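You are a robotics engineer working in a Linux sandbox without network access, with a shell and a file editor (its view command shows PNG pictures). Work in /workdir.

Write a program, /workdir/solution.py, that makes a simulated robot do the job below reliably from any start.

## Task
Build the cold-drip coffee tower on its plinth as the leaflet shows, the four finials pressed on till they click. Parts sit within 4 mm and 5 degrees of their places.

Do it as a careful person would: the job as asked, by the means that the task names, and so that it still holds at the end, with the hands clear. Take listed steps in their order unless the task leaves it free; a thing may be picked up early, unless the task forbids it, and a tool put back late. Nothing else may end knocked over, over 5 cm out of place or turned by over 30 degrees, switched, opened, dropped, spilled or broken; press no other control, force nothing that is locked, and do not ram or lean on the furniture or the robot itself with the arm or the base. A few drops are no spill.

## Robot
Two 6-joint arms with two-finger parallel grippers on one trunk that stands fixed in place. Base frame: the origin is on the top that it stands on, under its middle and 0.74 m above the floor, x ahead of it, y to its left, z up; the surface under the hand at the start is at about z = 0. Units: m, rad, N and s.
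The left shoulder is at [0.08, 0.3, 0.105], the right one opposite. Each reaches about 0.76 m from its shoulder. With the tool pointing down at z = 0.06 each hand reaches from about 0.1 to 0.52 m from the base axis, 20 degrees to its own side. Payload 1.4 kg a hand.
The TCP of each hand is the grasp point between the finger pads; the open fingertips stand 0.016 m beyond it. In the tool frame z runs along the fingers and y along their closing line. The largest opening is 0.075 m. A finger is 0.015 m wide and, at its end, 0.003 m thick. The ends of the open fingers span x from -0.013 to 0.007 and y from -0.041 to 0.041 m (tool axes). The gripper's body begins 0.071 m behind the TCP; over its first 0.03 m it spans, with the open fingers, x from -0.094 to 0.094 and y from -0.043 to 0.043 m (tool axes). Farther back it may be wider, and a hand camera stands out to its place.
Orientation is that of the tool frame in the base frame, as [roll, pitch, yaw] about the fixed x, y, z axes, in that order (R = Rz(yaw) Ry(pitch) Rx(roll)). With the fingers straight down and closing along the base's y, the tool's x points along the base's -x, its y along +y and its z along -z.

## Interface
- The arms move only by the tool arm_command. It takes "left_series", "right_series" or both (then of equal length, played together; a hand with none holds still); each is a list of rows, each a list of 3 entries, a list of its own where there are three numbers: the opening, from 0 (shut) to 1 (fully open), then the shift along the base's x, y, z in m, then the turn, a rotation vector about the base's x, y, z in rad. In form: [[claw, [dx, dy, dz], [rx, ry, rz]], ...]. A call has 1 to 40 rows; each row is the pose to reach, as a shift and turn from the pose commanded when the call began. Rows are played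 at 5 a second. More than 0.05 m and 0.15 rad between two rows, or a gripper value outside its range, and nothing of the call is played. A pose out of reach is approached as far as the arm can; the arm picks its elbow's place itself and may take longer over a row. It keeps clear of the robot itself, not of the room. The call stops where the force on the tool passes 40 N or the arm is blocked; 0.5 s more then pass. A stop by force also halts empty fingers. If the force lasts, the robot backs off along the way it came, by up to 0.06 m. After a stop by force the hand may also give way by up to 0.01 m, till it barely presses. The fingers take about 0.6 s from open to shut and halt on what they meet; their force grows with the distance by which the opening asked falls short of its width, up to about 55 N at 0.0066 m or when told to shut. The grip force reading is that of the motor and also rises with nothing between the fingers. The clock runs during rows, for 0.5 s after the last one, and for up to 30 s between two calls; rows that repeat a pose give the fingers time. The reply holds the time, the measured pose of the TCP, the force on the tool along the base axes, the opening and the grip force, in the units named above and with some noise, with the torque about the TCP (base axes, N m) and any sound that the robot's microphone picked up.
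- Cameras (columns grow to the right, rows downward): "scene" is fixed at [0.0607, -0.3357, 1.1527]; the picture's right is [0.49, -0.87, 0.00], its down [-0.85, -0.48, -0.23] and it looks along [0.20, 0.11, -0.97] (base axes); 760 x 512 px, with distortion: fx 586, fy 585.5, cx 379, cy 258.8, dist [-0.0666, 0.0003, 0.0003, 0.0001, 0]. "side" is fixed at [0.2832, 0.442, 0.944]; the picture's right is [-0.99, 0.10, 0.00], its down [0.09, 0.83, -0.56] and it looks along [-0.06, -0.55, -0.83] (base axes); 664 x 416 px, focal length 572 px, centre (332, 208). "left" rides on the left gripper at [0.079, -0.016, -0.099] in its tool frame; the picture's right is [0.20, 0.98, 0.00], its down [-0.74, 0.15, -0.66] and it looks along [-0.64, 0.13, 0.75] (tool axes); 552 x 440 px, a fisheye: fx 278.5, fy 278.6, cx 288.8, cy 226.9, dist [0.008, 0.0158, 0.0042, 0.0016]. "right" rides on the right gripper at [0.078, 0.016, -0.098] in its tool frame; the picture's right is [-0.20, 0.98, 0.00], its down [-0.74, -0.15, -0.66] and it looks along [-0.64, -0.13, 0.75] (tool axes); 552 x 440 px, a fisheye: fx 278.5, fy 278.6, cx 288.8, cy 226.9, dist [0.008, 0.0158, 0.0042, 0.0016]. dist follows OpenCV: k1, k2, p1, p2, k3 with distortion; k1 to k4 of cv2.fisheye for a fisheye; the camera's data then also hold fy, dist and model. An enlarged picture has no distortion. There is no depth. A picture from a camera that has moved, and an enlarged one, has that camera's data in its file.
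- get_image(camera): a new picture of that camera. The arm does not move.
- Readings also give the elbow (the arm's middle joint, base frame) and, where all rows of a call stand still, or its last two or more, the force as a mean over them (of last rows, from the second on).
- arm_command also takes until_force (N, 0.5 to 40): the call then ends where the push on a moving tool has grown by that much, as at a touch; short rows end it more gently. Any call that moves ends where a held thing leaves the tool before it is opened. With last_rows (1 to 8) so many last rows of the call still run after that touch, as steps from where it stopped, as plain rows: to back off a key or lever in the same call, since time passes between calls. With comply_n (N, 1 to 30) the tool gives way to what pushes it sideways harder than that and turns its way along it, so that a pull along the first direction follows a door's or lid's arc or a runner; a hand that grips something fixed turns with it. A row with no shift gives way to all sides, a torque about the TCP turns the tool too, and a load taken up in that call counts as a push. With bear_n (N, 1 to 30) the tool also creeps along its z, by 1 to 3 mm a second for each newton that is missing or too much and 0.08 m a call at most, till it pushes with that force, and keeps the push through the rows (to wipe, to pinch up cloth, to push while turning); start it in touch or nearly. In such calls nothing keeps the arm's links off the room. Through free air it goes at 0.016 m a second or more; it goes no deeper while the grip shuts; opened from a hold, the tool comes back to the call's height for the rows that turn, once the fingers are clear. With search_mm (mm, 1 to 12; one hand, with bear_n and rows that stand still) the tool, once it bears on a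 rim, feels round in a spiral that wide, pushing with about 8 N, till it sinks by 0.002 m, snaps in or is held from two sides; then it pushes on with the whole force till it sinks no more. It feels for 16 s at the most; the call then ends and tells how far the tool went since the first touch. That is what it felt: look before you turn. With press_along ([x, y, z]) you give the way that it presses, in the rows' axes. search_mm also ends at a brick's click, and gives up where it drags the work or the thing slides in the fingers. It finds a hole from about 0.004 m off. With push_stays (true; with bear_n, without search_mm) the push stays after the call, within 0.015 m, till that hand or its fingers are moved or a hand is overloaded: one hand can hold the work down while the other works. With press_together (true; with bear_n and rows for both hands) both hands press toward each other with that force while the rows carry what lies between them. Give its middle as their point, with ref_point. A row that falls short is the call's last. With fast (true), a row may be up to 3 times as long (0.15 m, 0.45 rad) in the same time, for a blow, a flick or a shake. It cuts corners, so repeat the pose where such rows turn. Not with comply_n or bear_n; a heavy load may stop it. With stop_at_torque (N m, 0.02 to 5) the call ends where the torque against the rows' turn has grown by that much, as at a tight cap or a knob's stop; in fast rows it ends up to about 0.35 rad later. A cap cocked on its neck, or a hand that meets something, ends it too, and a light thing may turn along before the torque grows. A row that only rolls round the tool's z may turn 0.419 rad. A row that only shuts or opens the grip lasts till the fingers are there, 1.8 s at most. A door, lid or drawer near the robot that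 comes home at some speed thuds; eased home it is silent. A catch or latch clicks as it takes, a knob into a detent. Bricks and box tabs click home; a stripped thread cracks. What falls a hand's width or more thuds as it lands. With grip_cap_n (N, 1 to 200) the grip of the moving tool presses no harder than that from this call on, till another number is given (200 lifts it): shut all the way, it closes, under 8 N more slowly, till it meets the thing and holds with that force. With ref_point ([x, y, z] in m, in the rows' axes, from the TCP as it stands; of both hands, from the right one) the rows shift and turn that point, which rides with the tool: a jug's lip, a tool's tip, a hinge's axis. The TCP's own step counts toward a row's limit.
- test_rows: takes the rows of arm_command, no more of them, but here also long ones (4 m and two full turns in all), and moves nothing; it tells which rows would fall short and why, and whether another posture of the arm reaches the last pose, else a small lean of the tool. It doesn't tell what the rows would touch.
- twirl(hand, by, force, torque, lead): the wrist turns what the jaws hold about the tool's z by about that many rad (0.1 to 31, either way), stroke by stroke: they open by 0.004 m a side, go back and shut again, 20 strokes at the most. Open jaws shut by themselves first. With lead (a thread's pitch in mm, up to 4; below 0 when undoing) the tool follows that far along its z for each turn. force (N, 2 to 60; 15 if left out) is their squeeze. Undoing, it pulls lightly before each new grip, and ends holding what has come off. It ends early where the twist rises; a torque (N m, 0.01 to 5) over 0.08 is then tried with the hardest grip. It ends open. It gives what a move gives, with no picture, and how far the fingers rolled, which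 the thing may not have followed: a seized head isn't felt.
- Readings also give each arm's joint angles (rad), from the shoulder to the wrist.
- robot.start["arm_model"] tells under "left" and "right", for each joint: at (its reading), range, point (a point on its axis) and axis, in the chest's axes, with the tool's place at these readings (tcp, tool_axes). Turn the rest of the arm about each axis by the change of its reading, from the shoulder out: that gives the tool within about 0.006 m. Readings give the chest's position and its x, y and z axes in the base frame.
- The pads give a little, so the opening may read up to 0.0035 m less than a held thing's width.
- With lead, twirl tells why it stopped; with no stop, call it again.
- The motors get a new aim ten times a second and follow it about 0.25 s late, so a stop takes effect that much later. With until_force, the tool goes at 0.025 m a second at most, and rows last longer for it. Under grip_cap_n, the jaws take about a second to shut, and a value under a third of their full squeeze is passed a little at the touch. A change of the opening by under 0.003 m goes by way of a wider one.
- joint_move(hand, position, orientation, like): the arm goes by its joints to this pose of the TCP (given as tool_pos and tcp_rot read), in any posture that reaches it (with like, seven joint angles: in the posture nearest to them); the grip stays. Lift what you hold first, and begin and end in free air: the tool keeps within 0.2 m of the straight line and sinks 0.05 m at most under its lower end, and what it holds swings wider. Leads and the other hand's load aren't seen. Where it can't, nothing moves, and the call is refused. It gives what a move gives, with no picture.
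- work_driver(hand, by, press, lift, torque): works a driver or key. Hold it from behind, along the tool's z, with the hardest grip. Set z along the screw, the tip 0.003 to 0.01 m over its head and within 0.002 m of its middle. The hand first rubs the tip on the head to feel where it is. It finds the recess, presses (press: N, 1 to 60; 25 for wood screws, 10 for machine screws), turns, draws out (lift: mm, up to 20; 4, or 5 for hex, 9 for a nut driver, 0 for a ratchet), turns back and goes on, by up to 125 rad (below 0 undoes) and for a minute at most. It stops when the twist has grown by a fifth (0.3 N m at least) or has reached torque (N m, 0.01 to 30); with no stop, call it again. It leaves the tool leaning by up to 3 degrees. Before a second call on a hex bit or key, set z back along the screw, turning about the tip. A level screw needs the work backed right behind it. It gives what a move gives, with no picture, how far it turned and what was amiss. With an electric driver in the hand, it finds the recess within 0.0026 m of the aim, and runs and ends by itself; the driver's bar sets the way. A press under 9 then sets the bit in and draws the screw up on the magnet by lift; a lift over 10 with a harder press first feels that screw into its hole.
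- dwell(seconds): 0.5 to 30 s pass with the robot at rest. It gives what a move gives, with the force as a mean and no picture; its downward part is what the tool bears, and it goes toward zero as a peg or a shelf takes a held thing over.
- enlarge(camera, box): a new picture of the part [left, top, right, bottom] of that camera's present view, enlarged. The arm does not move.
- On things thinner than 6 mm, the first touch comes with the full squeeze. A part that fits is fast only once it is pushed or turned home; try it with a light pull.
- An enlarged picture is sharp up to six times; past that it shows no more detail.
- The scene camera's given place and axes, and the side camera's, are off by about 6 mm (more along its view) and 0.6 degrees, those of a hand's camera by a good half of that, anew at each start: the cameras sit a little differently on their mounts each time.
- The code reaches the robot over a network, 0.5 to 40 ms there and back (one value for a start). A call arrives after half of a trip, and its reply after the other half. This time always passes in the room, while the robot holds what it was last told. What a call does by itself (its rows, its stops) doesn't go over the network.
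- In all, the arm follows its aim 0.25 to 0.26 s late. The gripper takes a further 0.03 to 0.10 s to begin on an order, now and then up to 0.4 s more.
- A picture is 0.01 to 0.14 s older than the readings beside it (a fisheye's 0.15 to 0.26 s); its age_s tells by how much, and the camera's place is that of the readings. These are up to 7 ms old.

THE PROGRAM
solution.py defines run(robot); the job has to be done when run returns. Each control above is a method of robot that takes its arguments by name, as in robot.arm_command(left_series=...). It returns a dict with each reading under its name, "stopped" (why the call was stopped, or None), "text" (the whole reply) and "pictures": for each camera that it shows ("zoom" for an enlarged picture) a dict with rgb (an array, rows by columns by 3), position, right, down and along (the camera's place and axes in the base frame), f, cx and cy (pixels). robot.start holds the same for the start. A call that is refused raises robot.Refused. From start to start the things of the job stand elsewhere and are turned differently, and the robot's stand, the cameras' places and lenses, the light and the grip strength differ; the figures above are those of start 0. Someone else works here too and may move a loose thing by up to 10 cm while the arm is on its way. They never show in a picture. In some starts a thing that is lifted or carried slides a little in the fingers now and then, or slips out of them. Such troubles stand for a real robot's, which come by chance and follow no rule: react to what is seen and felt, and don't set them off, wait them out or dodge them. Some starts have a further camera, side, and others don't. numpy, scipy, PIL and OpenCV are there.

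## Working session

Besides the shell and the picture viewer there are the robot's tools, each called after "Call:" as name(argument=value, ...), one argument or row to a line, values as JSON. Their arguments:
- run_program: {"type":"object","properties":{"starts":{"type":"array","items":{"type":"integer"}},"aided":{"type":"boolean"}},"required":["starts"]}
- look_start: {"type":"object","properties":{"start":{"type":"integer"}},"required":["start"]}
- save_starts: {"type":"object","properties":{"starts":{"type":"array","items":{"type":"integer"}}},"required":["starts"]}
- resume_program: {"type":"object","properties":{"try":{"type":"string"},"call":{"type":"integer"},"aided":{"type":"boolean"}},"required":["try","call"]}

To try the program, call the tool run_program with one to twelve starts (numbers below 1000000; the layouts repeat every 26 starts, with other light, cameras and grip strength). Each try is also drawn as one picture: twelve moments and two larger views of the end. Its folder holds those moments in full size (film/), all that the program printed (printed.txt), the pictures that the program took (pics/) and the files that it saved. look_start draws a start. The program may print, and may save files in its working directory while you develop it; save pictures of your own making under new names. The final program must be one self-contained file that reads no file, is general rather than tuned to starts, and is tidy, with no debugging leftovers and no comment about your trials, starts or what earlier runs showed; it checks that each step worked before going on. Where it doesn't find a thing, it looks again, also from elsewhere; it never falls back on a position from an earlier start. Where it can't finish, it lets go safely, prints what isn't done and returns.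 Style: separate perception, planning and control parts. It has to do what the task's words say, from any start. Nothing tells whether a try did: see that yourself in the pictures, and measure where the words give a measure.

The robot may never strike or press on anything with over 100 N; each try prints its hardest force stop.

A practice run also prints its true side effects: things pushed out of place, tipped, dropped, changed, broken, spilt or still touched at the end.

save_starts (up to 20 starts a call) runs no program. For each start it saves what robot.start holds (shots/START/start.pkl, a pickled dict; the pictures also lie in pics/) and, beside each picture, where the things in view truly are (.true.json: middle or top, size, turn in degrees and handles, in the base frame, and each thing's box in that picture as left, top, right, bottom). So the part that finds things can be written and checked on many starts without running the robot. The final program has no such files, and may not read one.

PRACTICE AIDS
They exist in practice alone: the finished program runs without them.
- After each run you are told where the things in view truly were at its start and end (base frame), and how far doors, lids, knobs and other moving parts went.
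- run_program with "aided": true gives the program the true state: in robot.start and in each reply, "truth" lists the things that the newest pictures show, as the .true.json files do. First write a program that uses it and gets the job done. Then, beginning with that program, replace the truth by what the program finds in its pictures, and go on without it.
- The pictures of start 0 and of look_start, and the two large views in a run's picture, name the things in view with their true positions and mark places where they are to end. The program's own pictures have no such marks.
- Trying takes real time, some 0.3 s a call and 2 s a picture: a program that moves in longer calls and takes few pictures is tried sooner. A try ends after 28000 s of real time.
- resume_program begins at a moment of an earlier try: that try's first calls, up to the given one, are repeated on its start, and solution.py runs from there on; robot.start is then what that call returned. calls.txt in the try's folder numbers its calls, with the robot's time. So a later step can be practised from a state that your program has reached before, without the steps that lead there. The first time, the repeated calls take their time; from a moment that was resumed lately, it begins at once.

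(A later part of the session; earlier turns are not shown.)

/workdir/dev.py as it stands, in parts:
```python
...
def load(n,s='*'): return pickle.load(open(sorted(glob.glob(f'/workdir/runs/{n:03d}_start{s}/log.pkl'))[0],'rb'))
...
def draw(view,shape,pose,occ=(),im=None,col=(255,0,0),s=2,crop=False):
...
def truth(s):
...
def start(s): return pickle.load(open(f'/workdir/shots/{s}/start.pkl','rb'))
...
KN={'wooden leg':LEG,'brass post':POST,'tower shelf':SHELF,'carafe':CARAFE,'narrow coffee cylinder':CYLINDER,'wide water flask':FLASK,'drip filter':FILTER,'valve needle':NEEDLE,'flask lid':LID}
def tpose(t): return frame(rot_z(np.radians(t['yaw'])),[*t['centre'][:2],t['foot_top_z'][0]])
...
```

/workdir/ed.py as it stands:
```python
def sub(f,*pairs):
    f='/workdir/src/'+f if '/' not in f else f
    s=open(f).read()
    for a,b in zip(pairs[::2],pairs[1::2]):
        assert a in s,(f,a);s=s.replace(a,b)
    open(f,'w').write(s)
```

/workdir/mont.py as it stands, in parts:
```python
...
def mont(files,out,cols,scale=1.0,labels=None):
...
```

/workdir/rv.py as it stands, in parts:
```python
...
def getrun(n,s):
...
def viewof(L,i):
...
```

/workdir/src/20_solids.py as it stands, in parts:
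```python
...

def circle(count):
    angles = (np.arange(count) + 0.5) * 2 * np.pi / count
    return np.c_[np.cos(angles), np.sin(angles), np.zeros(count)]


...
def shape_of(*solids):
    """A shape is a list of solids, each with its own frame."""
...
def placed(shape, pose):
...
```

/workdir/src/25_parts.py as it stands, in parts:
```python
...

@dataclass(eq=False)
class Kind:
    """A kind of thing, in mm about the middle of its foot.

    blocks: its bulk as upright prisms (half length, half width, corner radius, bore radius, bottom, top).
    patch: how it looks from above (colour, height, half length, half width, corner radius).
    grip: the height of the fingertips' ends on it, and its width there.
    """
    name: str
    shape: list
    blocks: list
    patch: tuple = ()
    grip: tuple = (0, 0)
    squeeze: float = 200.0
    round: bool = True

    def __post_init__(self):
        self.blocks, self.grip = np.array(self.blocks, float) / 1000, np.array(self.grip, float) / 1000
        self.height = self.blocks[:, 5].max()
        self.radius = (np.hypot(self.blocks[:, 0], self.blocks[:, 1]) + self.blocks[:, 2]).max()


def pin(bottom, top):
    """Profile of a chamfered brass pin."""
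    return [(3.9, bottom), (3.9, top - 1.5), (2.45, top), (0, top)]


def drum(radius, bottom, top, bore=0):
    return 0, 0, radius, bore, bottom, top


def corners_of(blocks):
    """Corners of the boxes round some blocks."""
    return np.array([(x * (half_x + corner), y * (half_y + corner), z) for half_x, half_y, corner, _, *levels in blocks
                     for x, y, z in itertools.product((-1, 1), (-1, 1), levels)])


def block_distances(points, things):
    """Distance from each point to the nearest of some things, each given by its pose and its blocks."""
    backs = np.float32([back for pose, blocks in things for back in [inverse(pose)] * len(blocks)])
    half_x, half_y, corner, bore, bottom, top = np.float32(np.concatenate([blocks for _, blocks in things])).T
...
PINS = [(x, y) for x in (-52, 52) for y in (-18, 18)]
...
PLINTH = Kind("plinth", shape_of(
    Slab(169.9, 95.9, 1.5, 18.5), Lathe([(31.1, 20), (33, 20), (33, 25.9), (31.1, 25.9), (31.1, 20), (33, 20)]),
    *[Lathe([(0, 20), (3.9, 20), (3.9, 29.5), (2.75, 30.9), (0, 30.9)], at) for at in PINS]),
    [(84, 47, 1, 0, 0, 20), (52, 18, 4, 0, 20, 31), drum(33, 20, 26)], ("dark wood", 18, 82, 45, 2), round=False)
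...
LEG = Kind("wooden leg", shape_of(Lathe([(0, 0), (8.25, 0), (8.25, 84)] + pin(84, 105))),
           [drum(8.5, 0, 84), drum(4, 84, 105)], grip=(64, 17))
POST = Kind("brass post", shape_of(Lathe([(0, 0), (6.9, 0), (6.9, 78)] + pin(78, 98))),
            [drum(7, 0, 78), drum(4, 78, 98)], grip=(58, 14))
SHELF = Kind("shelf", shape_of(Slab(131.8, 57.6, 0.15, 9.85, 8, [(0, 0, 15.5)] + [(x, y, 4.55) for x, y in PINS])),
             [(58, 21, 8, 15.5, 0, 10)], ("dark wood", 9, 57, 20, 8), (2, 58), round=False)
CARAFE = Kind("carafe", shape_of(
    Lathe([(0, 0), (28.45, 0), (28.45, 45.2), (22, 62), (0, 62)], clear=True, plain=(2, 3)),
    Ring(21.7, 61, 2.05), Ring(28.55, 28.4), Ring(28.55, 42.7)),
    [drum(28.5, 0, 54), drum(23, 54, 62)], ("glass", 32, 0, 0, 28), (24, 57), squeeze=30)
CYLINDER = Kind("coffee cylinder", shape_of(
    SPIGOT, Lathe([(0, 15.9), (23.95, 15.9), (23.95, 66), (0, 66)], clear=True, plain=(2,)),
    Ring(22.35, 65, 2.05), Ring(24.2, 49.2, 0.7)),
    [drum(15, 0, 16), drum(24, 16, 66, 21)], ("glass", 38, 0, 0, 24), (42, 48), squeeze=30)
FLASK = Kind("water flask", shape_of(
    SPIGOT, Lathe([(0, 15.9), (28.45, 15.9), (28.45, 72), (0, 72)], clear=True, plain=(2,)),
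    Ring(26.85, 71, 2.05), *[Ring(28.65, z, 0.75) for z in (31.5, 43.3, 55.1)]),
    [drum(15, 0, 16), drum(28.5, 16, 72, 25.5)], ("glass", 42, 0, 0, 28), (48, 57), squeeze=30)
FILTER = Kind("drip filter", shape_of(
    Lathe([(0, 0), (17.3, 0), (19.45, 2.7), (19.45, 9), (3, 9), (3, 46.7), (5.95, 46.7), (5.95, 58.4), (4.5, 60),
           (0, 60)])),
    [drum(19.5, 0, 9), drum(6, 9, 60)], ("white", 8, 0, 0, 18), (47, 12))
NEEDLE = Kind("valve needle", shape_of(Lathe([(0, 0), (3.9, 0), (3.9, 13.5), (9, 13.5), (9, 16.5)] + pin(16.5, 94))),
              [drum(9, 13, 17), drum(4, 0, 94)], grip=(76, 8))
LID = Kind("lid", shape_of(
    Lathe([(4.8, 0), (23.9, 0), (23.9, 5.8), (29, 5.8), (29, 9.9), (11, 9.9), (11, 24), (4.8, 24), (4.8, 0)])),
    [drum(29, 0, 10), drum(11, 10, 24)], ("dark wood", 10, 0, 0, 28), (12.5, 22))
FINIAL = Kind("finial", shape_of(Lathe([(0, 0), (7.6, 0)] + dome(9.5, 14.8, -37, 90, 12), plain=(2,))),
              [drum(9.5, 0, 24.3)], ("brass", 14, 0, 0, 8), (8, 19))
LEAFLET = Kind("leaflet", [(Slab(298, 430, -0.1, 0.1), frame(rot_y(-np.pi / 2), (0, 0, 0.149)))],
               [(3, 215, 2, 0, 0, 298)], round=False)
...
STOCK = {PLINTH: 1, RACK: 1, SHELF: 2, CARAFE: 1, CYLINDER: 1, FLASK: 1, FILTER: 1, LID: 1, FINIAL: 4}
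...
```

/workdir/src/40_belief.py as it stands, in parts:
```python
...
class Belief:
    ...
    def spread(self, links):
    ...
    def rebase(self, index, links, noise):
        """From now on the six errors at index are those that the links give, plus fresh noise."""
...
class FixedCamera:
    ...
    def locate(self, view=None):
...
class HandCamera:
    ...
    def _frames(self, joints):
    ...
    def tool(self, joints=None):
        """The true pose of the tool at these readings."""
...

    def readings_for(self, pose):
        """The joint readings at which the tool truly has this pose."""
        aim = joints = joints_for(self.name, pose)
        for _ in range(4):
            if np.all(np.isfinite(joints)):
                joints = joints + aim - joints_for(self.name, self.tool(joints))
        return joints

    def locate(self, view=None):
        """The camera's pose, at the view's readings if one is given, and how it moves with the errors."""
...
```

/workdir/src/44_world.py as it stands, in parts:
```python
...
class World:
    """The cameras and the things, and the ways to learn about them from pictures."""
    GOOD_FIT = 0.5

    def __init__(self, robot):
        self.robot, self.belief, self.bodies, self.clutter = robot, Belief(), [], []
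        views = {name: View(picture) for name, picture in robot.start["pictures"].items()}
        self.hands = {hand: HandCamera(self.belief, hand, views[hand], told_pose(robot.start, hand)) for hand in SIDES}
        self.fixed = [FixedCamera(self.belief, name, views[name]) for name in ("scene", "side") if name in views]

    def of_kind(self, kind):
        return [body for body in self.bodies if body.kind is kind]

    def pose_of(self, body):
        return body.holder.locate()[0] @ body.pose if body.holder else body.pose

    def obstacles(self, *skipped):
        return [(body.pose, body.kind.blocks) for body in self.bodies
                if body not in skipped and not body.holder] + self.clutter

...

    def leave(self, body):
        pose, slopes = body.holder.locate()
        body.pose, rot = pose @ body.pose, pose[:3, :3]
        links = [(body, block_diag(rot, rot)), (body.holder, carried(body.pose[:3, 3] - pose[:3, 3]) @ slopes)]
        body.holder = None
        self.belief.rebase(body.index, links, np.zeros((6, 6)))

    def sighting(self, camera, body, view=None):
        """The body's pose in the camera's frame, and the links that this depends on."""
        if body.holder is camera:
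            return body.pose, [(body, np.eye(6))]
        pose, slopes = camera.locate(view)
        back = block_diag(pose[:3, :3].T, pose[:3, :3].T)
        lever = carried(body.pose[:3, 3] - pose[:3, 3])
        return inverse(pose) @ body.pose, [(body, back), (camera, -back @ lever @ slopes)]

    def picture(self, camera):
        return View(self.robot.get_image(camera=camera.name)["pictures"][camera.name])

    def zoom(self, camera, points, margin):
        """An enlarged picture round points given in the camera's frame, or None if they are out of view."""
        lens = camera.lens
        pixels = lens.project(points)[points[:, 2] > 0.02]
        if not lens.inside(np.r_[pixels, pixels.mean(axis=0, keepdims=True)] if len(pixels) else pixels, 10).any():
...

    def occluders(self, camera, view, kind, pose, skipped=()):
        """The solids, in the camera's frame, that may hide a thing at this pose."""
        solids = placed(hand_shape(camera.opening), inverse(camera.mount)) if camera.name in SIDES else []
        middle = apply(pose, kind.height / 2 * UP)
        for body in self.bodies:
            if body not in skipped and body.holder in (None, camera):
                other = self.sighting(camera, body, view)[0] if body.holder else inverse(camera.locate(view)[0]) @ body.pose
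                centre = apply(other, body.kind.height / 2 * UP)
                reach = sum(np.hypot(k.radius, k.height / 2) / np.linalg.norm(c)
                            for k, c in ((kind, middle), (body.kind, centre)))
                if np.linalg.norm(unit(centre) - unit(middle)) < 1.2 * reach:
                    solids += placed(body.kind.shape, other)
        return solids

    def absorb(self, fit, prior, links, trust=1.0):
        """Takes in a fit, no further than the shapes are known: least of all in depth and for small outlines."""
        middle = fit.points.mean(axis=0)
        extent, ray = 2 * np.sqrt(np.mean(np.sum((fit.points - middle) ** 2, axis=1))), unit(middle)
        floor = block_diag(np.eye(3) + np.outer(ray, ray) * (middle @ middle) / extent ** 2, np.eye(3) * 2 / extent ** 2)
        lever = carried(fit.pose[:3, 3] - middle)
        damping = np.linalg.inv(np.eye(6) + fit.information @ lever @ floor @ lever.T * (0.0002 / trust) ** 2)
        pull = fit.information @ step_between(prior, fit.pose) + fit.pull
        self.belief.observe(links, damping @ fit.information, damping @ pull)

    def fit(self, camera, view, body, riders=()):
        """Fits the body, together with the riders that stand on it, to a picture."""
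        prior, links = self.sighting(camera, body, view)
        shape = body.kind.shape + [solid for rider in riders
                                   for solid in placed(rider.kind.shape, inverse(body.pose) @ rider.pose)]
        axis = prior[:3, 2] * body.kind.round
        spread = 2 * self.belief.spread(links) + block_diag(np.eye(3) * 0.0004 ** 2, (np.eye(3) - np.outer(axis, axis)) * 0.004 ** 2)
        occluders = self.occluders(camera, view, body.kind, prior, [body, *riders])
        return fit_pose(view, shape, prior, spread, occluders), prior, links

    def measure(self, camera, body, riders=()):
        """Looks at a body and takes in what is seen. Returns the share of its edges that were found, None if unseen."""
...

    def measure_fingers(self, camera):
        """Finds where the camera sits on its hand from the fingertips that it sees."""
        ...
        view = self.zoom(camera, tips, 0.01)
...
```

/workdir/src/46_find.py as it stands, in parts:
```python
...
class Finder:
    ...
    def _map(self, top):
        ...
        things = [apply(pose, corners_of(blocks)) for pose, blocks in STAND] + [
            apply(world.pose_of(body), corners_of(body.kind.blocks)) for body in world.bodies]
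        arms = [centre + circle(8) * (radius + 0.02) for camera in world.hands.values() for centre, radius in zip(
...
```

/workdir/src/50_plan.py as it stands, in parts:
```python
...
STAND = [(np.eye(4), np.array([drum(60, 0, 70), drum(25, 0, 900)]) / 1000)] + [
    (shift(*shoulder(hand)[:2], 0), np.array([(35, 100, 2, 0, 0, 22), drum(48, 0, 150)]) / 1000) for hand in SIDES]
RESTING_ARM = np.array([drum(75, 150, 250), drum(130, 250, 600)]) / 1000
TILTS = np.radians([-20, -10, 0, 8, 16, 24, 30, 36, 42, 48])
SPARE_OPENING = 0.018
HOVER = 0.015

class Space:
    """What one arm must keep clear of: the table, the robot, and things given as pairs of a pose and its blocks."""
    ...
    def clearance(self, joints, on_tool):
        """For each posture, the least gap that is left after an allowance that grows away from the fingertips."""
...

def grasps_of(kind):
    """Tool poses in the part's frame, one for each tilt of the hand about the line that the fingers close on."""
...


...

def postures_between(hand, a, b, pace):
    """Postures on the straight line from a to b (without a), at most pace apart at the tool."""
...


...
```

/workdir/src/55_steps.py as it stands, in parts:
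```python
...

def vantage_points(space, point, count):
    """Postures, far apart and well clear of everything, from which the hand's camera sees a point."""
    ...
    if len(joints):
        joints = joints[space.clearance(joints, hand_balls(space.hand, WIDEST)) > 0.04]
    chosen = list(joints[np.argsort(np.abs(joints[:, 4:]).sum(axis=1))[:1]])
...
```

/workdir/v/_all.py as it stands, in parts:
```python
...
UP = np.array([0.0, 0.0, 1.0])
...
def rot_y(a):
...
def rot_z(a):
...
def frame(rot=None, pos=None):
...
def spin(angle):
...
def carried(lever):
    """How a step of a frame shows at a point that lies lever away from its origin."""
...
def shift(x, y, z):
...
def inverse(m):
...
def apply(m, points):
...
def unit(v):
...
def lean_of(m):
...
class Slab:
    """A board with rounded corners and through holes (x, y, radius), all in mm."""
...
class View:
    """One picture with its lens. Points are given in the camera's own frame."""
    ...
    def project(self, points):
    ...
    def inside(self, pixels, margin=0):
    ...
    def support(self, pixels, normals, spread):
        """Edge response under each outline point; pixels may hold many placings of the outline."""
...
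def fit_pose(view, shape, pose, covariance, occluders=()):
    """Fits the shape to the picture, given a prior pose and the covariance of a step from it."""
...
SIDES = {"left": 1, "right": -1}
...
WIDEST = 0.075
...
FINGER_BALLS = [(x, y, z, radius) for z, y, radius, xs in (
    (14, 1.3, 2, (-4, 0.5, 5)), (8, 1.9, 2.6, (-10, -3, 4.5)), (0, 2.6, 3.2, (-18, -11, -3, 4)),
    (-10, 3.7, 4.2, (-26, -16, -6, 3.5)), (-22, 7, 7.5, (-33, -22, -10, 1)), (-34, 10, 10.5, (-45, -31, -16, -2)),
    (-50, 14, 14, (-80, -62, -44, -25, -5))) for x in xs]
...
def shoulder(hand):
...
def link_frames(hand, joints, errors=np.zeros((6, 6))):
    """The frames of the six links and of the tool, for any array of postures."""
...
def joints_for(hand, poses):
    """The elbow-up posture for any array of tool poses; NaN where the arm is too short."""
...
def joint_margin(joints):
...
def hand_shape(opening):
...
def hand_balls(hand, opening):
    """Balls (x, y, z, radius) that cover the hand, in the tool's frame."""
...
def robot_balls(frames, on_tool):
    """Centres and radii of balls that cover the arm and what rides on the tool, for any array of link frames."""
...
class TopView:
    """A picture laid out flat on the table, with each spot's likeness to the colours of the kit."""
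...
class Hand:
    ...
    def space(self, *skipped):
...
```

```bash
cd /workdir
python3 - <<'E'
from ed import sub
sub('20_solids.py','''def circle(count):''','''class Balls:
    """Balls in metres that only serve to hide other things."""

    def __init__(self, centres, radii):
        self.centres, self.radii = centres, radii

    def hides(self, points, eye):
        ray, offsets = (eye - points)[:, None], self.centres - points[:, None]
        along = np.clip(np.sum(offsets * ray, axis=2) / np.sum(ray ** 2, axis=2), 0, 1)
        return np.any(np.linalg.norm(offsets - along[..., None] * ray, axis=2) < self.radii, axis=1)


def circle(count):''')
sub('25_parts.py','''    grip: the height of the fingertips' ends on it, and its width there.
''','''    grip: the height of the fingertips' ends on it, and its width there. weight and squeeze are in N.
''','''    squeeze: float = 200.0
''','''    weight: float = 0.3
    squeeze: float = 200.0
''','grip=(58, 14))','grip=(58, 14), weight=0.7)')
s=open('src/44_world.py').read()
a=s.index('    def pose_of(');b=s.index('    def obstacles(')
s=s[:a]+s[b:]
a=s.index('    def leave(');b=s.index('    def picture(')
s=s[:a]+'''    def leave(self, body):
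        body.pose, links = self.placing(body)
        body.holder = None
        self.belief.rebase(body.index, links, np.zeros((6, 6)))

    def placing(self, body):
        """The body's pose in the base frame, and the links that this depends on."""
        if not body.holder:
            return body.pose, [(body, np.eye(6))]
        eye, slopes = body.holder.locate()
        pose, rot = eye @ body.pose, eye[:3, :3]
        return pose, [(body, block_diag(rot, rot)), (body.holder, carried(pose[:3, 3] - eye[:3, 3]) @ slopes)]

    def sighting(self, camera, body, view=None):
        """The body's pose in the camera's frame, and the links that this depends on."""
        if body.holder is camera:
            return body.pose, [(body, np.eye(6))]
        (pose, links), (eye, slopes) = self.placing(body), camera.locate(view)
        back = block_diag(eye[:3, :3].T, eye[:3, :3].T)
        links = links + [(camera, -carried(pose[:3, 3] - eye[:3, 3]) @ slopes)]
        return inverse(eye) @ pose, [(member, back @ part) for member, part in links]

'''+s[b:]
a=s.index('    def occluders(');b=s.index('    def absorb(')
s=s[:a]+'''    def occluders(self, camera, view, kind, pose, skipped=None):
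        """The solids, in the camera's frame, that may hide a thing at this pose."""
        back, middle = inverse(camera.locate(view)[0]), apply(pose, kind.height / 2 * UP)
        if camera.name in SIDES:
            solids = placed(hand_shape(camera.opening), inverse(camera.mount))
        else:
            solids = [solid for hand in self.hands.values() for solid in placed(hand.shape(), back)]
        for body in self.bodies:
            other = body.pose if body.holder is camera else back @ self.placing(body)[0]
            centre = apply(other, body.kind.height / 2 * UP)
            reach = sum(np.hypot(k.radius, k.height / 2) / np.linalg.norm(c)
                        for k, c in ((kind, middle), (body.kind, centre)))
            if body is not skipped and np.linalg.norm(unit(centre) - unit(middle)) < 1.2 * reach:
                solids += placed(body.kind.shape, other)
        return solids

'''+s[b:]
s=s.replace('def absorb(self, fit, prior, links, trust=1.0):','def absorb(self, fit, prior, links):').replace('(0.0002 / trust) ** 2','self.SHAPE_ERROR ** 2').replace('    GOOD_FIT = 0.5\n','    GOOD_FIT = 0.5\n    SHAPE_ERROR = 0.0002\n')
a=s.index('    def fit(');b=s.index('    def measure_fingers(')
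s=s[:a]+'''    def measure(self, camera, view, body):
        """Takes in what a picture shows of a body. Returns the share of its edges that were found, None if unseen."""
        prior, links = self.sighting(camera, body, view)
        axis = prior[:3, 2] * body.kind.round
        least = block_diag(np.eye(3) * 0.0004 ** 2, (np.eye(3) - np.outer(axis, axis)) * 0.004 ** 2)
        occluders = self.occluders(camera, view, body.kind, prior, body)
        fit = fit_pose(view, body.kind.shape, prior, 2 * self.belief.spread(links) + least, occluders)
        note_fit(self, camera, view, body, fit, prior)
        if len(fit.points) < 30:
            return None
        if fit.quality > self.GOOD_FIT:
            self.absorb(fit, prior, links)
        return fit.quality

    def look(self, camera, *bodies):
        """Measures some bodies in one picture. Returns whether the first was found: None if it could not be seen."""
        sightings = [self.sighting(camera, body) for body in bodies]
        points = [apply(pose, corners_of(body.kind.blocks)) for body, (pose, _) in zip(bodies, sightings)]
        doubt = max(np.linalg.eigvalsh(self.belief.spread(links)[:3, :3]).max() for _, links in sightings)
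        view = self.zoom(camera, np.concatenate(points), 0.003 + 2.5 * np.sqrt(doubt))
        qualities = [view and self.measure(camera, view, body) for body in bodies]
        return None if qualities[0] is None else qualities[0] > self.GOOD_FIT

'''+s[b:]
open('src/44_world.py','w').write(s)
sub('46_find.py','world.pose_of(body)','world.placing(body)[0]')
sub('40_belief.py','''    def readings_for(''','''    def shape(self):
        """The hand and the arm in the base frame, as they hide things from other cameras."""
        body = hand_balls(self.name, self.opening)[2 * len(FINGER_BALLS):]
        arm = Balls(*robot_balls(self._frames(self.joints), body + [0, 0, 0, 0.004]))
        return placed(hand_shape(self.opening), self.tool()) + shape_of(arm)

    def readings_for(''')

s=open('src/50_plan.py').read()
s=s.replace('36, 42, 48])\nSPARE_OPENING = 0.018\nHOVER = 0.015','36, 42, 48, 56, 65, 75, 90])\nHOVER = 0.012')
a=s.index('def grasps_of(');b=s.index('def postures_between(')
s=s[:a]+'''@dataclass
class Grasp:
    """The tool's pose in a part's frame, the part's width between the pads, and the opening to come and go with."""
    pose: np.ndarray
    width: float
    opening: float
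    merit: float


def grasps_of(kind):
    """Each way to hold a part, at each tilt of the hand about the line that the fingers close on."""
    holds = [(np.eye(4), kind.grip[1], 0.018, 1.0)]
    if kind is SHELF:
        by_hole_and_end = [frame(rot_z(np.pi / 2), (x, 0, 0)) for x in (-0.0395, 0.0395)]
        holds += [(place, 0.053, 0.012, 0.6) for place in by_hole_and_end]
    for (place, width, spare, merit), tilt in itertools.product(holds, TILTS):
        height = kind.grip[0] + 0.006 * np.cos(tilt) + max(0.007 * np.sin(tilt), -0.005 * np.sin(tilt))
        pose = place @ frame(rot_y(np.pi - tilt), height * UP) @ shift(0, 0, -0.010)
        yield Grasp(pose, width, min(width + spare, WIDEST), merit / (1 + 0.4 * abs(tilt - 0.15)))


def likenesses(kind):
    """The turns about its own axis that leave a part looking the same."""
    count = 36 if kind.round else 2
    return np.array([spin(2 * np.pi * k / count) for k in range(count)])


def hover_height(kind):
    """How far the hand rises from its grasp till the fingertips are clear of the part."""
    return kind.height - kind.grip[0] + HOVER


def best_stance(space, kind, pose, grasp, rise):
    """Of the like poses of a part, the one at which the grasp is easiest, with a score that is positive if it works."""
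    poses = pose @ likenesses(kind)
    lifts = np.array([shift(0, 0, z) for z in np.linspace(0, max(rise, hover_height(kind)), 4)])
    joints = joints_for(space.hand, lifts[:, None] @ poses @ grasp.pose)
    margin = np.minimum(joint_margin(joints), np.nan_to_num(joints[..., 2]) - 0.4).min(axis=0)
    score = np.minimum(margin / 0.2, 1)
    usable = np.flatnonzero(score > 0)
    if len(usable):
        balls = hand_balls(space.hand, grasp.opening)
        gaps = space.clearance(joints[:, usable].reshape(-1, 6), balls).reshape(4, -1).min(axis=0)
        twist = np.abs(joints[0, usable, 4]) + 0.5 * np.abs(joints[0, usable, 5])
        stretch = np.maximum(1.2 - joints[0, usable, 2], 0)
        score[usable] = np.minimum(score[usable], (gaps + 0.002) / 0.014) / (1 + 0.15 * twist + 0.4 * stretch)
    return score.max(), poses[score.argmax()]


@dataclass
class Hold:
    """A hand, its grasp, and the like pose of the part that the grasp refers to."""
    score: float
    space: Space
    grasp: Grasp
    pose: np.ndarray


def holds_at(kind, pose, rise, options):
    """Those of the options, pairs of a space and a grasp, that work on a part at this pose."""
    stances = [(best_stance(space, kind, pose, grasp, rise), space, grasp) for space, grasp in options]
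    return [Hold(score, space, grasp, like) for (score, like), space, grasp in stances if score > 0.15]


def best_transfer(kind, holds, pose, rise=2 * HOVER):
    """Of some holds, the one that does best at a second pose too: (score, that hold, the hold there), or None."""
    found = []
    for hold in sorted(holds, key=lambda h: -h.score * h.grasp.merit):
        if not found or 1.2 * hold.score * hold.grasp.merit > max(entry[0] for entry in found):
            for other in holds_at(kind, pose, rise, [(hold.space, hold.grasp)]):
                low, high = sorted((hold.score, other.score))
                found.append((low * (1 + 0.2 * high) * hold.grasp.merit, hold, other))
    return max(found, key=lambda entry: entry[0], default=None)


def plan_route(spaces, kind, source, target, rise, spots):
    """How to take a part to a target: (score, first hold, spot to put it down on and take it anew, or None)."""
    options = list(itertools.product(spaces, grasps_of(kind)))
    firsts = holds_at(kind, source, 2 * HOVER, options)
    direct = best_transfer(kind, firsts, target, rise)
    routes = [(direct[0], direct[1], None)] if direct else []
    if not direct or direct[0] < 0.25:
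        lasts = holds_at(kind, target, rise, options)
        for spot in spots():
            onward = best_transfer(kind, lasts, spot)
            if onward and 0.4 * onward[0] > max((route[0] for route in routes), default=0):
                if there := best_transfer(kind, firsts, spot):
                    routes.append((0.4 * min(there[0], onward[0]), there[1], spot))
    return max(routes, key=lambda route: route[0], default=None)


'''+s[b:]
open('src/50_plan.py','w').write(s)

s=open('src/55_steps.py').read()
a=s.index('@dataclass(eq=False)');b=s.index('def vantage_points')
s=s[:a]+'''@dataclass(eq=False)
class Step:
    """A part and its seat, which lies at (mm) from the mean of its supports.

    The part meets its fit depth mm before it is home, and is clear of the tower rise mm above home. guides are the
    earlier steps whose parts the cameras go by; play is the miss (mm) that is good enough to try the fit.
    """
    kind: Kind
    supports: list
    at: tuple
    depth: float
    rise: float
    play: float
    guides: list
    body: Body = None

    def __post_init__(self):
        self.at, self.depth, self.rise, self.play = (np.divide(x, 1000) for x in (self.at, self.depth, self.rise, self.play))

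    def seat(self):
        """The upright pose at which the part is home, by the latest estimates."""
        spots = np.array([apply(support.body.pose, self.at) for support in self.supports])
        (xx, xy), (yx, yy) = np.array(PINS).T @ spots[:, :2] if len(spots) > 1 else np.eye(2)
        return frame(rot_z(np.arctan2(xy - yx, xx + yy)), spots.mean(axis=0))


def leaflet_steps():
    plinth = Step(PLINTH, [], (0, 0, 0), 0, 0, 0, [])
    carafe = Step(CARAFE, [plinth], (0, 0, 20), 6, 11, 1.0, [plinth])
    legs = [Step(LEG, [plinth], (x, y, 20), 11, 11, 0.7, [plinth]) for x, y in PINS]
    lower = Step(SHELF, legs, (0, 0, 84), 21, 21, 0.7, [plinth, *legs])
    cylinder = Step(CYLINDER, [lower], (0, 0, -6), 16, 27, 0.6, [lower])
    drip = Step(FILTER, [cylinder], (0, 0, 20), 46, 46, 1.0, [lower, cylinder])
    posts = [Step(POST, [leg], (0, 0, 94), 11, 11, 0.7, [lower, leg]) for leg in legs]
    upper = Step(SHELF, posts, (0, 0, 78), 20, 20, 0.7, [lower, *posts])
    finials = [Step(FINIAL, [post], (0, 0, 88), 10, 10, 0.6, [upper, post]) for post in posts]
    flask = Step(FLASK, [upper], (0, 0, -6), 16, 24, 0.6, [upper])
    needle = Step(NEEDLE, [flask], (0, 0, 6.5), 13.5, 63, 0.7, [upper, flask])
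    lid = Step(LID, [needle], (0, 0, 59.7), 34, 34, 0.7, [flask, needle])
    return [plinth, carafe, *legs, lower, cylinder, drip, *posts, upper, *finials, flask, needle, lid]


def free_spots(kind, bare, things):
    """Upright poses on the bare table, with room for a part and the fingers round it."""
    room = cv2.distanceTransform(bare.astype(np.uint8), cv2.DIST_L2, 5)[::15, ::15] * TopView.CELL
    points = TopView.GRID[::15, ::15][room > kind.radius + 0.015]
    points = np.c_[points, np.full(len(points), 0.01)]
    reach = np.linalg.norm(points[:, None, :2] - [shoulder(hand)[:2] for hand in SIDES], axis=2).min(axis=1)
    gaps = block_distances(points, things + STAND) - kind.radius
    points = points[(points[:, 0] > 0.08) & (reach > 0.17) & (reach < 0.45) & (gaps > 0.03)]
    yaws = [0] if kind.round else np.arange(4) * np.pi / 4
    return [frame(rot_z(yaw), point * [1, 1, 0]) for point in points for yaw in yaws]


'''+s[b:].replace('WIDEST)) > 0.04]','WIDEST)) > 0.027]')
open('src/55_steps.py','w').write(s)
E
cat > g13.py <<'E'
from dev import *
K={k.name:k for k in list(STOCK)+[LEG,POST,NEEDLE,LEAFLET]}
for s in map(int,sys.argv[1:]):
    W=pickle.load(open(f'v/world{s}.pkl','rb'));T=truth(s)
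    class B: pass
    def mk(k,P): b=B();b.kind=k;b.pose=P;b.seated=False;return b
    bodies=[mk(K[n],P) for n,P in W[:-1] if n in('plinth','rack','leaflet','finial')]+[mk(KN[t['name']],tpose(t)) for t in T]
    steps=leaflet_steps();steps[0].body=pl=bodies[0];o=[];t0=time.time()
    bare=(TopView.GRID[...,0]<.55)&(np.abs(TopView.GRID[...,1])<.55)
    print(s,'vantage',[len(vantage_points(Space(h,[(x.pose,x.kind.blocks) for x in bodies]),apply(pl.pose,(0,0,.015)),5)) for h in SIDES])
    for st in steps[1:]:
        seat=st.seat();opt=[]
        for b in bodies:
            if b.kind is st.kind and not b.seated:
                th=[(x.pose,x.kind.blocks) for x in bodies if x is not b]
                r=plan_route([Space(h,th) for h in SIDES],st.kind,b.pose,seat,st.rise+HOVER,lambda:[] if opt or st.kind is NEEDLE else free_spots(st.kind,bare,th))
                if r: opt.append((r,b))
        if opt:
            (sc,h,spot),b=max(opt,key=lambda x:x[0][0]);o.append('%s:%s%d%s/%d%s'%(st.kind.name.split()[-1][:3],h.space.hand[0],round(np.degrees(np.pi-lean_of(h.grasp.pose))),'H'*int(h.grasp.width==.053),sc*100,'' if spot is None else 'VIA'))
        else:
            c=[b for b in bodies if b.kind is st.kind and not b.seated];b=c[0] if c else mk(st.kind,seat);o.append(st.kind.name.split()[-1][:3]+(':NONE' if c else ':-'))
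        b.pose=seat;b.seated=True;st.body=b
    print(s,round(time.time()-t0),*o,flush=True)
E
(python3 g13.py 0 3 9 1 > v/o1 2>&1 &); python3 g13.py 5 10 12 2; sleep 15; cat v/o1
```

```text
5 vantage [5, 5]
5 15 car:r42/80 leg:r30/100 leg:r36/90 leg:l16/106 leg:l24/96 she:r8/74 cyl:r16/112 fil:r24/37 pos:r36/96 pos:r42/86 pos:l30/103 pos:l36/89 she:r42H/40 fin:r30/72 fin:r30/71 fin:r30/70 fin:- fla:r36/99 nee:l56/88 lid:r0/25VIA
10 vantage [5, 5]
10 12 car:r8/119 leg:l16/106 leg:l24/95 leg:l16/110 leg:l8/102 she:l16/91 cyl:l30/100 fil:r24/37 pos:l30/102 pos:l36/91 pos:l30/103 pos:l30/96 she:l30/49 fin:r30/71 fin:r30/67 fin:l30/70 fin:- fla:r36/99 nee:l48/93 lid:r42/62
12 vantage [0, 5]
12 13 car:r20/41 leg:r16/112 leg:r8/103 leg:r8/112 leg:r8/107 she:r16/92 cyl:r24/107 fil:r24/37 pos:r30/103 pos:r30/98 pos:r30/102 pos:r30/92 she:r36H/46 fin:r30/71 fin:r30/69 fin:r30/70 fin:r48/37 fla:r56/62 nee:r56/75 lid:r42/63
2 vantage [5, 5]
2 15 car:r8/113 leg:r16/108 leg:r16/102 leg:r16/106 leg:r24/104 she:r8H/63 cyl:r24/107 fil:r24/37 pos:r30/102 pos:r30/88 pos:r30/102 pos:r30/85 she:NONE fin:r30/71 fin:r36/68 fin:r30/70 fin:- fla:r42/78 nee:r56/45 lid:r48/60
0 vantage [5, 5]
0 14 car:r8/112 leg:r16/105 leg:r24/100 leg:r24/103 leg:r30/94 she:r24/79 cyl:r16/70 fil:r24/36 pos:r30/104 pos:r30/74 pos:r36/99 pos:r36/91 she:r36H/50 fin:r30/72 fin:r36/69 fin:r30/71 fin:r30/70 fla:l56/87 nee:l65/84 lid:r48/59
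3 vantage [5, 5]
3 16 car:l24/94 leg:l8/115 leg:l16/97 leg:l16/106 leg:l16/99 she:l8/99 cyl:r24/108 fil:l30/36 pos:l30/99 pos:l36/88 pos:l30/103 pos:l36/78 she:l36/73 fin:r30/71 fin:l36/62 fin:l30/70 fin:l36/65 fla:l42/95 nee:l65/64 lid:l42/62
9 vantage [5, 5]
9 27 car:r24/105 leg:r8/113 leg:r16/105 leg:l24/100 leg:l24/44 she:l30/82 cyl:r24/107 fil:r48/34 pos:r30/103 pos:r30/100 pos:r42/95 pos:r56/47 she:r24H/36 fin:r30/71 fin:r30/71 fin:r30/69 fin:r42/65 fla:r42/82 nee:l65/84 lid:r48/59
1 vantage [5, 5]
1 13 car:r8/118 leg:l16/106 leg:l24/95 leg:l16/107 leg:l16/99 she:l16/89 cyl:r24/106 fil:r24/37 pos:l30/103 pos:l36/90 pos:l30/103 pos:l36/92 she:l30/76 fin:r30/72 fin:r30/68 fin:l30/71 fin:r36/63 fla:l36/99 nee:l48/92 lid:r42/63
```

```bash
cd /workdir; cat > g14.py <<'E'
from dev import *
class B: pass
def mk(k,P): b=B();b.kind=k;b.pose=P;b.seated=False;return b
def tower(x,y,n,yaw=np.pi/2):
    steps=leaflet_steps();steps[0].body=mk(PLINTH,frame(rot_z(yaw),(x,y,0)))
    for st in steps[1:n]: st.body=mk(st.kind,st.seat())
    return steps[n],[(s.body.pose,s.body.kind.blocks) for s in steps[:n]]
if __name__=='__main__':
  st,th=tower(.265,-.305,13);sp=Space('right',th)
  for g in grasps_of(SHELF):
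    if g.width==.053 and g.pose[0,3]>0:
        for P in st.seat()@likenesses(SHELF):
            q=joints_for('right',np.array([shift(0,0,z) for z in (0,.032)])@P@g.pose)
            if joint_margin(q).min()>-.1:
                balls=hand_balls('right',g.opening);fr=link_frames('right',q);c,r=robot_balls(fr,balls);d=block_distances(c,sp.things)-r
                print(round(np.degrees(np.pi-lean_of(g.pose))),q[1].round(2),joint_margin(q).round(2),sp.clearance(q,balls).round(3),d.min(1).round(3),d.argmin(1),len(balls))
E
python3 g14.py
```

```text
16 [-0.22 -0.21  1.51  1.57 -0.06 -0.21] [ 0.09 -0.03] [0.014 0.023] [0.016 0.025] [33 29] 75
24 [-0.25 -0.34  1.62  1.45 -0.1  -0.23] [0.2  0.08] [0.015 0.024] [0.017 0.026] [ 2 29] 75
30 [-0.28 -0.43  1.71  1.36 -0.14 -0.24] [0.29 0.17] [0.015 0.023] [0.017 0.026] [ 2 29] 75
36 [-0.31 -0.53  1.79  1.27 -0.18 -0.26] [0.37 0.26] [0.013 0.017] [0.016 0.025] [40 75] 75
42 [-0.36 -0.62  1.88  1.18 -0.24 -0.27] [0.45 0.35] [0.008 0.011] [0.016 0.019] [75 75] 75
48 [-0.41 -0.72  1.97  1.1  -0.3  -0.28] [0.54 0.44] [0.003 0.006] [0.011 0.014] [75 75] 75
56 [-0.49 -0.84  2.09  0.98 -0.4  -0.29] [0.63 0.56] [-0.001  0.001] [0.007 0.009] [75 75] 75
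65 [-0.61 -0.98  2.23  0.84 -0.54 -0.29] [0.48 0.55] [-0.001 -0.002] [0.007 0.006] [75 75] 75
75 [-0.77 -1.14  2.4   0.67 -0.74 -0.24] [0.32 0.4 ] [-0.     0.001] [0.007 0.009] [70 75] 75
90 [-1.   -1.39  2.68  0.28 -1.    0.  ] [0.04 0.14] [0.006 0.01 ] [0.013 0.018] [40 75] 75
```

```bash
cd /workdir; cat > g15.py <<'E'
from g14 import *
K={k.name:k for k in list(STOCK)+[LEG,POST,NEEDLE,LEAFLET]}
s=2;W=pickle.load(open(f'v/world{s}.pkl','rb'));T=truth(s)
print([(t['name'],t['centre'],t['yaw']) for t in T if t['name'] not in('wooden leg','brass post')],[(n,p[:2,3]) for n,p in W[:-1] if n=='finial'])
st,th=tower(.265,-.305,13)
th+=[(P,K[n].blocks) for n,P in W[:-1] if n in('rack','leaflet','finial')]+[(tpose(t),KN[t['name']].blocks) for t in T if KN[t['name']] in (FLASK,LID,NEEDLE)]
opts=list(itertools.product([Space(h,th) for h in SIDES],grasps_of(SHELF)))
d=lambda H:[(h.space.hand[0],round(np.degrees(np.pi-lean_of(h.grasp.pose))),h.grasp.width,round(h.score,2)) for h in H]
print('last',d(holds_at(SHELF,st.seat(),.032,opts)))
for t in T:
    if t['name']=='tower shelf': print(d(holds_at(SHELF,tpose(t),.024,opts)))
E
python3 g15.py
```

```text
[('tower shelf', [0.049, -0.164, 0.005], 0.0), ('tower shelf', [0.134, 0.001, 0.005], -25.0), ('carafe', [0.271, -0.618, 0.031], -177.0), ('narrow coffee cylinder', [0.166, -0.607, 0.033], -97.0), ('wide water flask', [0.144, -0.454, 0.036], 4.0), ('drip filter', [0.443, -0.282, 0.03], 18.0), ('valve needle', [0.432, -0.132, 0.057], -72.0), ('flask lid', [0.218, -0.731, 0.012], -141.0)] [('finial', array([ 0.355 , -0.8013])), ('finial', array([ 0.3649, -0.2533])), ('finial', array([ 0.2412, -0.1556]))]
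last [('l', 65, np.float64(0.058), np.float64(0.39)), ('l', 75, np.float64(0.058), np.float64(0.4)), ('l', 90, np.float64(0.058), np.float64(0.33)), ('r', 24, 0.053, np.float64(0.41)), ('r', 30, 0.053, np.float64(0.85)), ('r', 36, 0.053, np.float64(0.96)), ('r', 42, 0.053, np.float64(0.6)), ('r', 48, 0.053, np.float64(0.28)), ('r', 75, 0.053, np.float64(0.27)), ('r', 24, 0.053, np.float64(0.4)), ('r', 30, 0.053, np.float64(0.83)), ('r', 36, 0.053, np.float64(0.96)), ('r', 42, 0.053, np.float64(0.65)), ('r', 48, 0.053, np.float64(0.33)), ('r', 90, 0.053, np.float64(0.19))]
[]
[('l', 20, np.float64(0.058), np.float64(0.6)), ('l', 10, np.float64(0.058), np.float64(0.8)), ('l', 0, np.float64(0.058), np.float64(0.28)), ('l', 20, 0.053, np.float64(0.47)), ('l', 10, 0.053, np.float64(0.84)), ('l', 0, 0.053, np.float64(0.83)), ('l', 8, 0.053, np.float64(0.84)), ('l', 16, 0.053, np.float64(0.84)), ('l', 24, 0.053, np.float64(0.84)), ('l', 30, 0.053, np.float64(0.83)), ('l', 36, 0.053, np.float64(0.82)), ('l', 42, 0.053, np.float64(0.81)), ('r', 20, np.float64(0.058), np.float64(0.56)), ('r', 10, np.float64(0.058), np.float64(0.75)), ('r', 0, np.float64(0.058), np.float64(0.77)), ('r', 8, np.float64(0.058), np.float64(0.76)), ('r', 16, np.float64(0.058), np.float64(0.47)), ('r', 24, np.float64(0.058), np.float64(0.77)), ('r', 30, np.float64(0.058), np.float64(0.76)), ('r', 36, np.float64(0.058), np.float64(0.76)), ('r', 42, np.float64(0.058), np.float64(0.74)), ('r', 20, 0.053, np.float64(0.3)), ('r', 10, 0.053, np.float64(0.34)), ('r', 20, 0.053, np.float64(0.42)), ('r', 10, 0.053, np.float64(0.88)), ('r', 0, 0.053, np.float64(0.87)), ('r', 8, 0.053, np.float64(0.89)), ('r', 16, 0.053, np.float64(0.9)), ('r', 24, 0.053, np.float64(0.91)), ('r', 30, 0.053, np.float64(0.92)), ('r',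 36, 0.053, np.float64(0.92)), ('r', 42, 0.053, np.float64(0.92))]
```

```bash
cd /workdir; cat >> g15.py <<'E'
t=[t for t in T if t['name']=='tower shelf'][0];sp=opts[-1][0]
for g in grasps_of(SHELF):
    for P in tpose(t)@likenesses(SHELF):
        q=joints_for('right',np.array([shift(0,0,z) for z in (0,.024)])@P@g.pose)
        if joint_margin(q).min()>0:
            balls=hand_balls('right',g.opening);fr=link_frames('right',q);c,r=robot_balls(fr,balls);d=np.array([block_distances(c,[x])-r for x in sp.things]);k=np.unravel_index(d.argmin(),d.shape)
            print(round(np.degrees(np.pi-lean_of(g.pose))),g.width,q[0].round(2),joint_margin(q).round(2),sp.clearance(q,balls).round(3),d.min().round(3),k[0]-len(sp.things),k[2],c[k[1],k[2]].round(3))
E
python3 g15.py | tail -n +5 | head -30; python3 -c "
from dev import *
p=start(2)['pictures']['scene'];v=View(p);u=v.project(apply(inverse(v.told_pose),[[.05,-.18,0]]))[0].astype(int);cv2.imwrite('v/a.png',cv2.resize(v.rgb[max(u[1]-110,0):u[1]+110,u[0]-150:u[0]+150,::-1],None,fx=3,fy=3,interpolation=cv2.INTER_CUBIC))"
```

```text
20 0.058 [ 0.98 -0.22  2.57  0.99 -0.29  0.95] [0.48 0.42] [-0.009  0.002] -0.006 -2 37 [ 0.08  -0.205  0.019]
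20 0.058 [ 2.26 -0.15  2.52  1.    0.27 -0.85] [0.32 0.32] [-0.008  0.002] -0.005 -2 6 [ 0.029 -0.204  0.013]
10 0.058 [ 1.14 -0.37  2.6   0.99 -0.16  1.13] [0.46 0.43] [-0.008  0.002] -0.005 -2 33 [ 0.068 -0.204  0.015]
10 0.058 [ 2.13 -0.31  2.56  0.98  0.15 -1.01] [0.45 0.44] [-0.008  0.002] -0.005 -2 6 [ 0.03  -0.204  0.015]
0 0.058 [ 1.33 -0.46  2.61  1.    0.    1.33] [0.44 0.42] [-0.008  0.002] -0.005 -2 33 [ 0.067 -0.204  0.018]
0 0.058 [ 1.96 -0.43  2.59  0.98 -0.   -1.19] [0.46 0.44] [-0.008  0.002] -0.005 -2 6 [ 0.031 -0.204  0.018]
8 0.058 [ 1.51 -0.5   2.6   1.03  0.14  1.51] [0.45 0.4 ] [-0.007  0.002] -0.005 -2 35 [ 0.051 -0.204  0.019]
8 0.058 [ 1.79 -0.49  2.6   1.   -0.14 -1.35] [0.45 0.42] [-0.007  0.002] -0.005 -2 8 [ 0.047 -0.204  0.019]
16 0.058 [ 1.7  -0.48  2.59  1.07  0.28  1.7 ] [0.36 0.35] [-0.007  0.002] -0.005 -2 36 [ 0.042 -0.204  0.018]
16 0.058 [ 1.61 -0.5   2.6   1.03 -0.28 -1.53] [0.46 0.39] [-0.007  0.003] -0.005 -2 9 [ 0.056 -0.204  0.018]
24 0.058 [ 1.87 -0.41  2.56  1.12  0.4   1.9 ] [0.16 0.16] [-0.007  0.003] -0.005 -2 36 [ 0.041 -0.204  0.018]
24 0.058 [ 1.42 -0.46  2.59  1.08 -0.41 -1.73] [0.33 0.33] [-0.007  0.003] -0.005 -2 9 [ 0.057 -0.204  0.018]
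30 0.058 [ 1.99 -0.33  2.54  1.17  0.47  2.05] [0.01 0.01] [-0.007  0.003] -0.005 -2 36 [ 0.041 -0.204  0.017]
30 0.058 [ 1.29 -0.4   2.57  1.12 -0.5  -1.89] [0.17 0.17] [-0.007  0.003] -0.005 -2 9 [ 0.057 -0.204  0.017]
36 0.058 [ 1.17 -0.31  2.56  1.17 -0.57 -2.05] [0.01 0.01] [-0.007  0.003] -0.005 -2 9 [ 0.058 -0.204  0.017]
20 0.053 [ 1.78  0.14  2.25  1.1  -0.07  0.2 ] [0.44 0.33] [-0.059 -0.059] -0.051 -4 82 [-0.002 -0.01   0.177]
10 0.053 [ 1.81 -0.05  2.36  1.   -0.04  0.23] [0.54 0.43] [-0.031 -0.031] -0.023 -4 83 [-0.002 -0.042  0.166]
0 0.053 [ 1.84 -0.24  2.47  0.91  0.    0.27] [0.58 0.51] [-0.001 -0.001] 0.007 -4 83 [-0.004 -0.072  0.184]
8 0.053 [ 1.89 -0.41  2.56  0.86  0.04  0.31] [0.49 0.57] [-0.009 -0.003] 0.007 -2 70 [-0.007 -0.267  0.114]
16 0.053 [ 1.94 -0.58  2.64  0.82  0.1   0.36] [0.41 0.5 ] [-0.012 -0.01 ] 0.002 -2 70 [-0.006 -0.28   0.099]
24 0.053 [ 2.02 -0.75  2.72  0.79  0.18  0.42] [0.33 0.42] [-0.009 -0.013] 0.0 -2 70 [-0.007 -0.291  0.083]
30 0.053 [ 2.1  -0.89  2.78  0.79  0.26  0.47] [0.28 0.37] [-0.008 -0.012] -0.0 -2 70 [-0.007 -0.298  0.069]
36 0.053 [ 2.21 -1.02  2.83  0.8   0.36  0.54] [0.22 0.32] [-0.008 -0.012] -0.0 -2 70 [-0.006 -0.304  0.055]
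42 0.053 [ 2.35 -1.14  2.88  0.84  0.49  0.64] [0.18 0.23] [-0.012 -0.015] -0.004 -2 68 [ 0.01  -0.249  0.171]
48 0.053 [ 2.54 -1.23  2.92  0.89  0.66  0.78] [0.04 0.04] [-0.026 -0.018] -0.018 -2 68 [ 0.01  -0.265  0.162]
20 0.053 [ 1.45  0.13  2.26  1.1   0.04 -0.11] [0.43 0.33] [-0.002 -0.002] 0.006 -4 22 [ 0.042 -0.068  0.038]
10 0.053 [ 1.44 -0.06  2.37  1.    0.02 -0.13] [0.53 0.42] [-0.017 -0.013] 0.005 -2 70 [ 0.072 -0.229  0.14 ]
0 0.053 [ 1.41 -0.26  2.49  0.92 -0.   -0.16] [0.57 0.51] [-0.036 -0.029] -0.016 -2 70 [ 0.072 -0.251  0.126]
8 0.053 [ 1.39 -0.43  2.57  0.86 -0.03 -0.18] [0.48 0.56] [-0.053 -0.043] -0.031 -2 70 [ 0.072 -0.267  0.114]
16 0.053 [ 1.35 -0.62  2.66  0.83 -0.06 -0.21] [0.4  0.48] [-0.061 -0.057] -0.044 -2 70 [ 0.072 -0.28   0.099]
```

View /workdir/v/a.png

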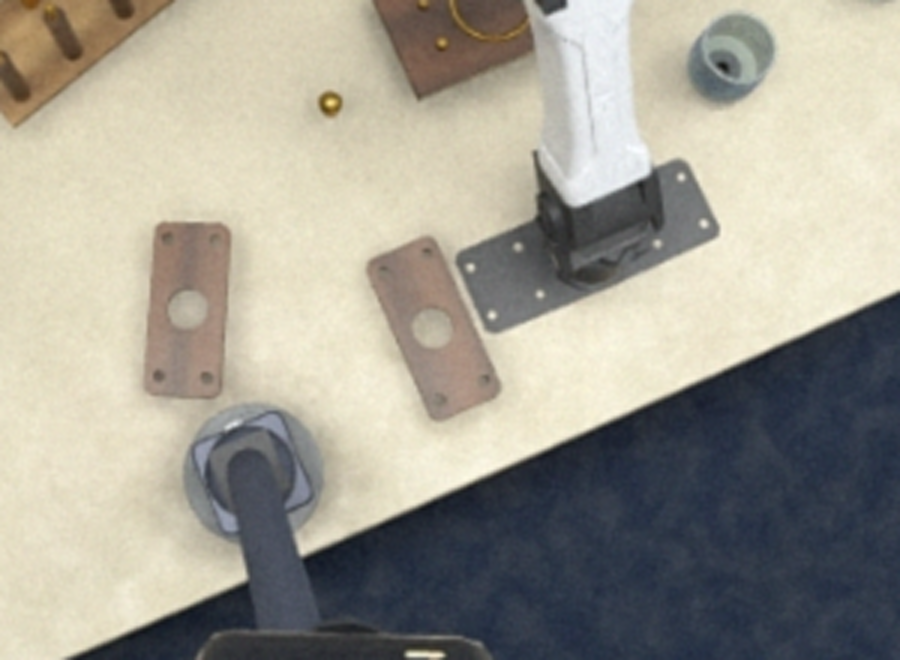

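```bash
cd /workdir; cat > h5.py <<'E'
from rv import *
ims=[]
for s in (1,3):
  L,F=getrun(10,s)
  for f in F['fits']:
    if f['cam'] not in SIDES: continue
    v=viewof(L,f['call'])
    for h in SIDES:
        P=inverse(f['C'])@shift(*shoulder(h)[:2],0);pts=apply(P,[(x,y,0) for x in(-.037,.037) for y in(-.1,.1)])
        u=v.project(pts)
        if v.inside(u,10).sum()>=2 and (pts[:,2]>0).all():
            ims.append((np.linalg.norm(u[0]-u[1]) if v.inside(u,10).sum()>=3 else 0,s,f['call'],draw(v,shape_of(Slab(74,200,0,20,4)),P,s=1.5)))
ims.sort(key=lambda x:-x[0]);print([(round(a),b,c) for a,b,c,_ in ims])
mont([x[3] for x in ims[:4]],'v/a.png',2,1)
E
python3 h5.py
```

```text
[(372, 3, 285), (364, 3, 281), (352, 3, 289), (322, 3, 287), (108, 1, 82), (92, 3, 46), (88, 3, 41), (82, 3, 221), (52, 3, 36), (52, 3, 39), (46, 3, 51), (0, 1, 48), (0, 3, 135), (0, 3, 172), (0, 3, 241)]
```

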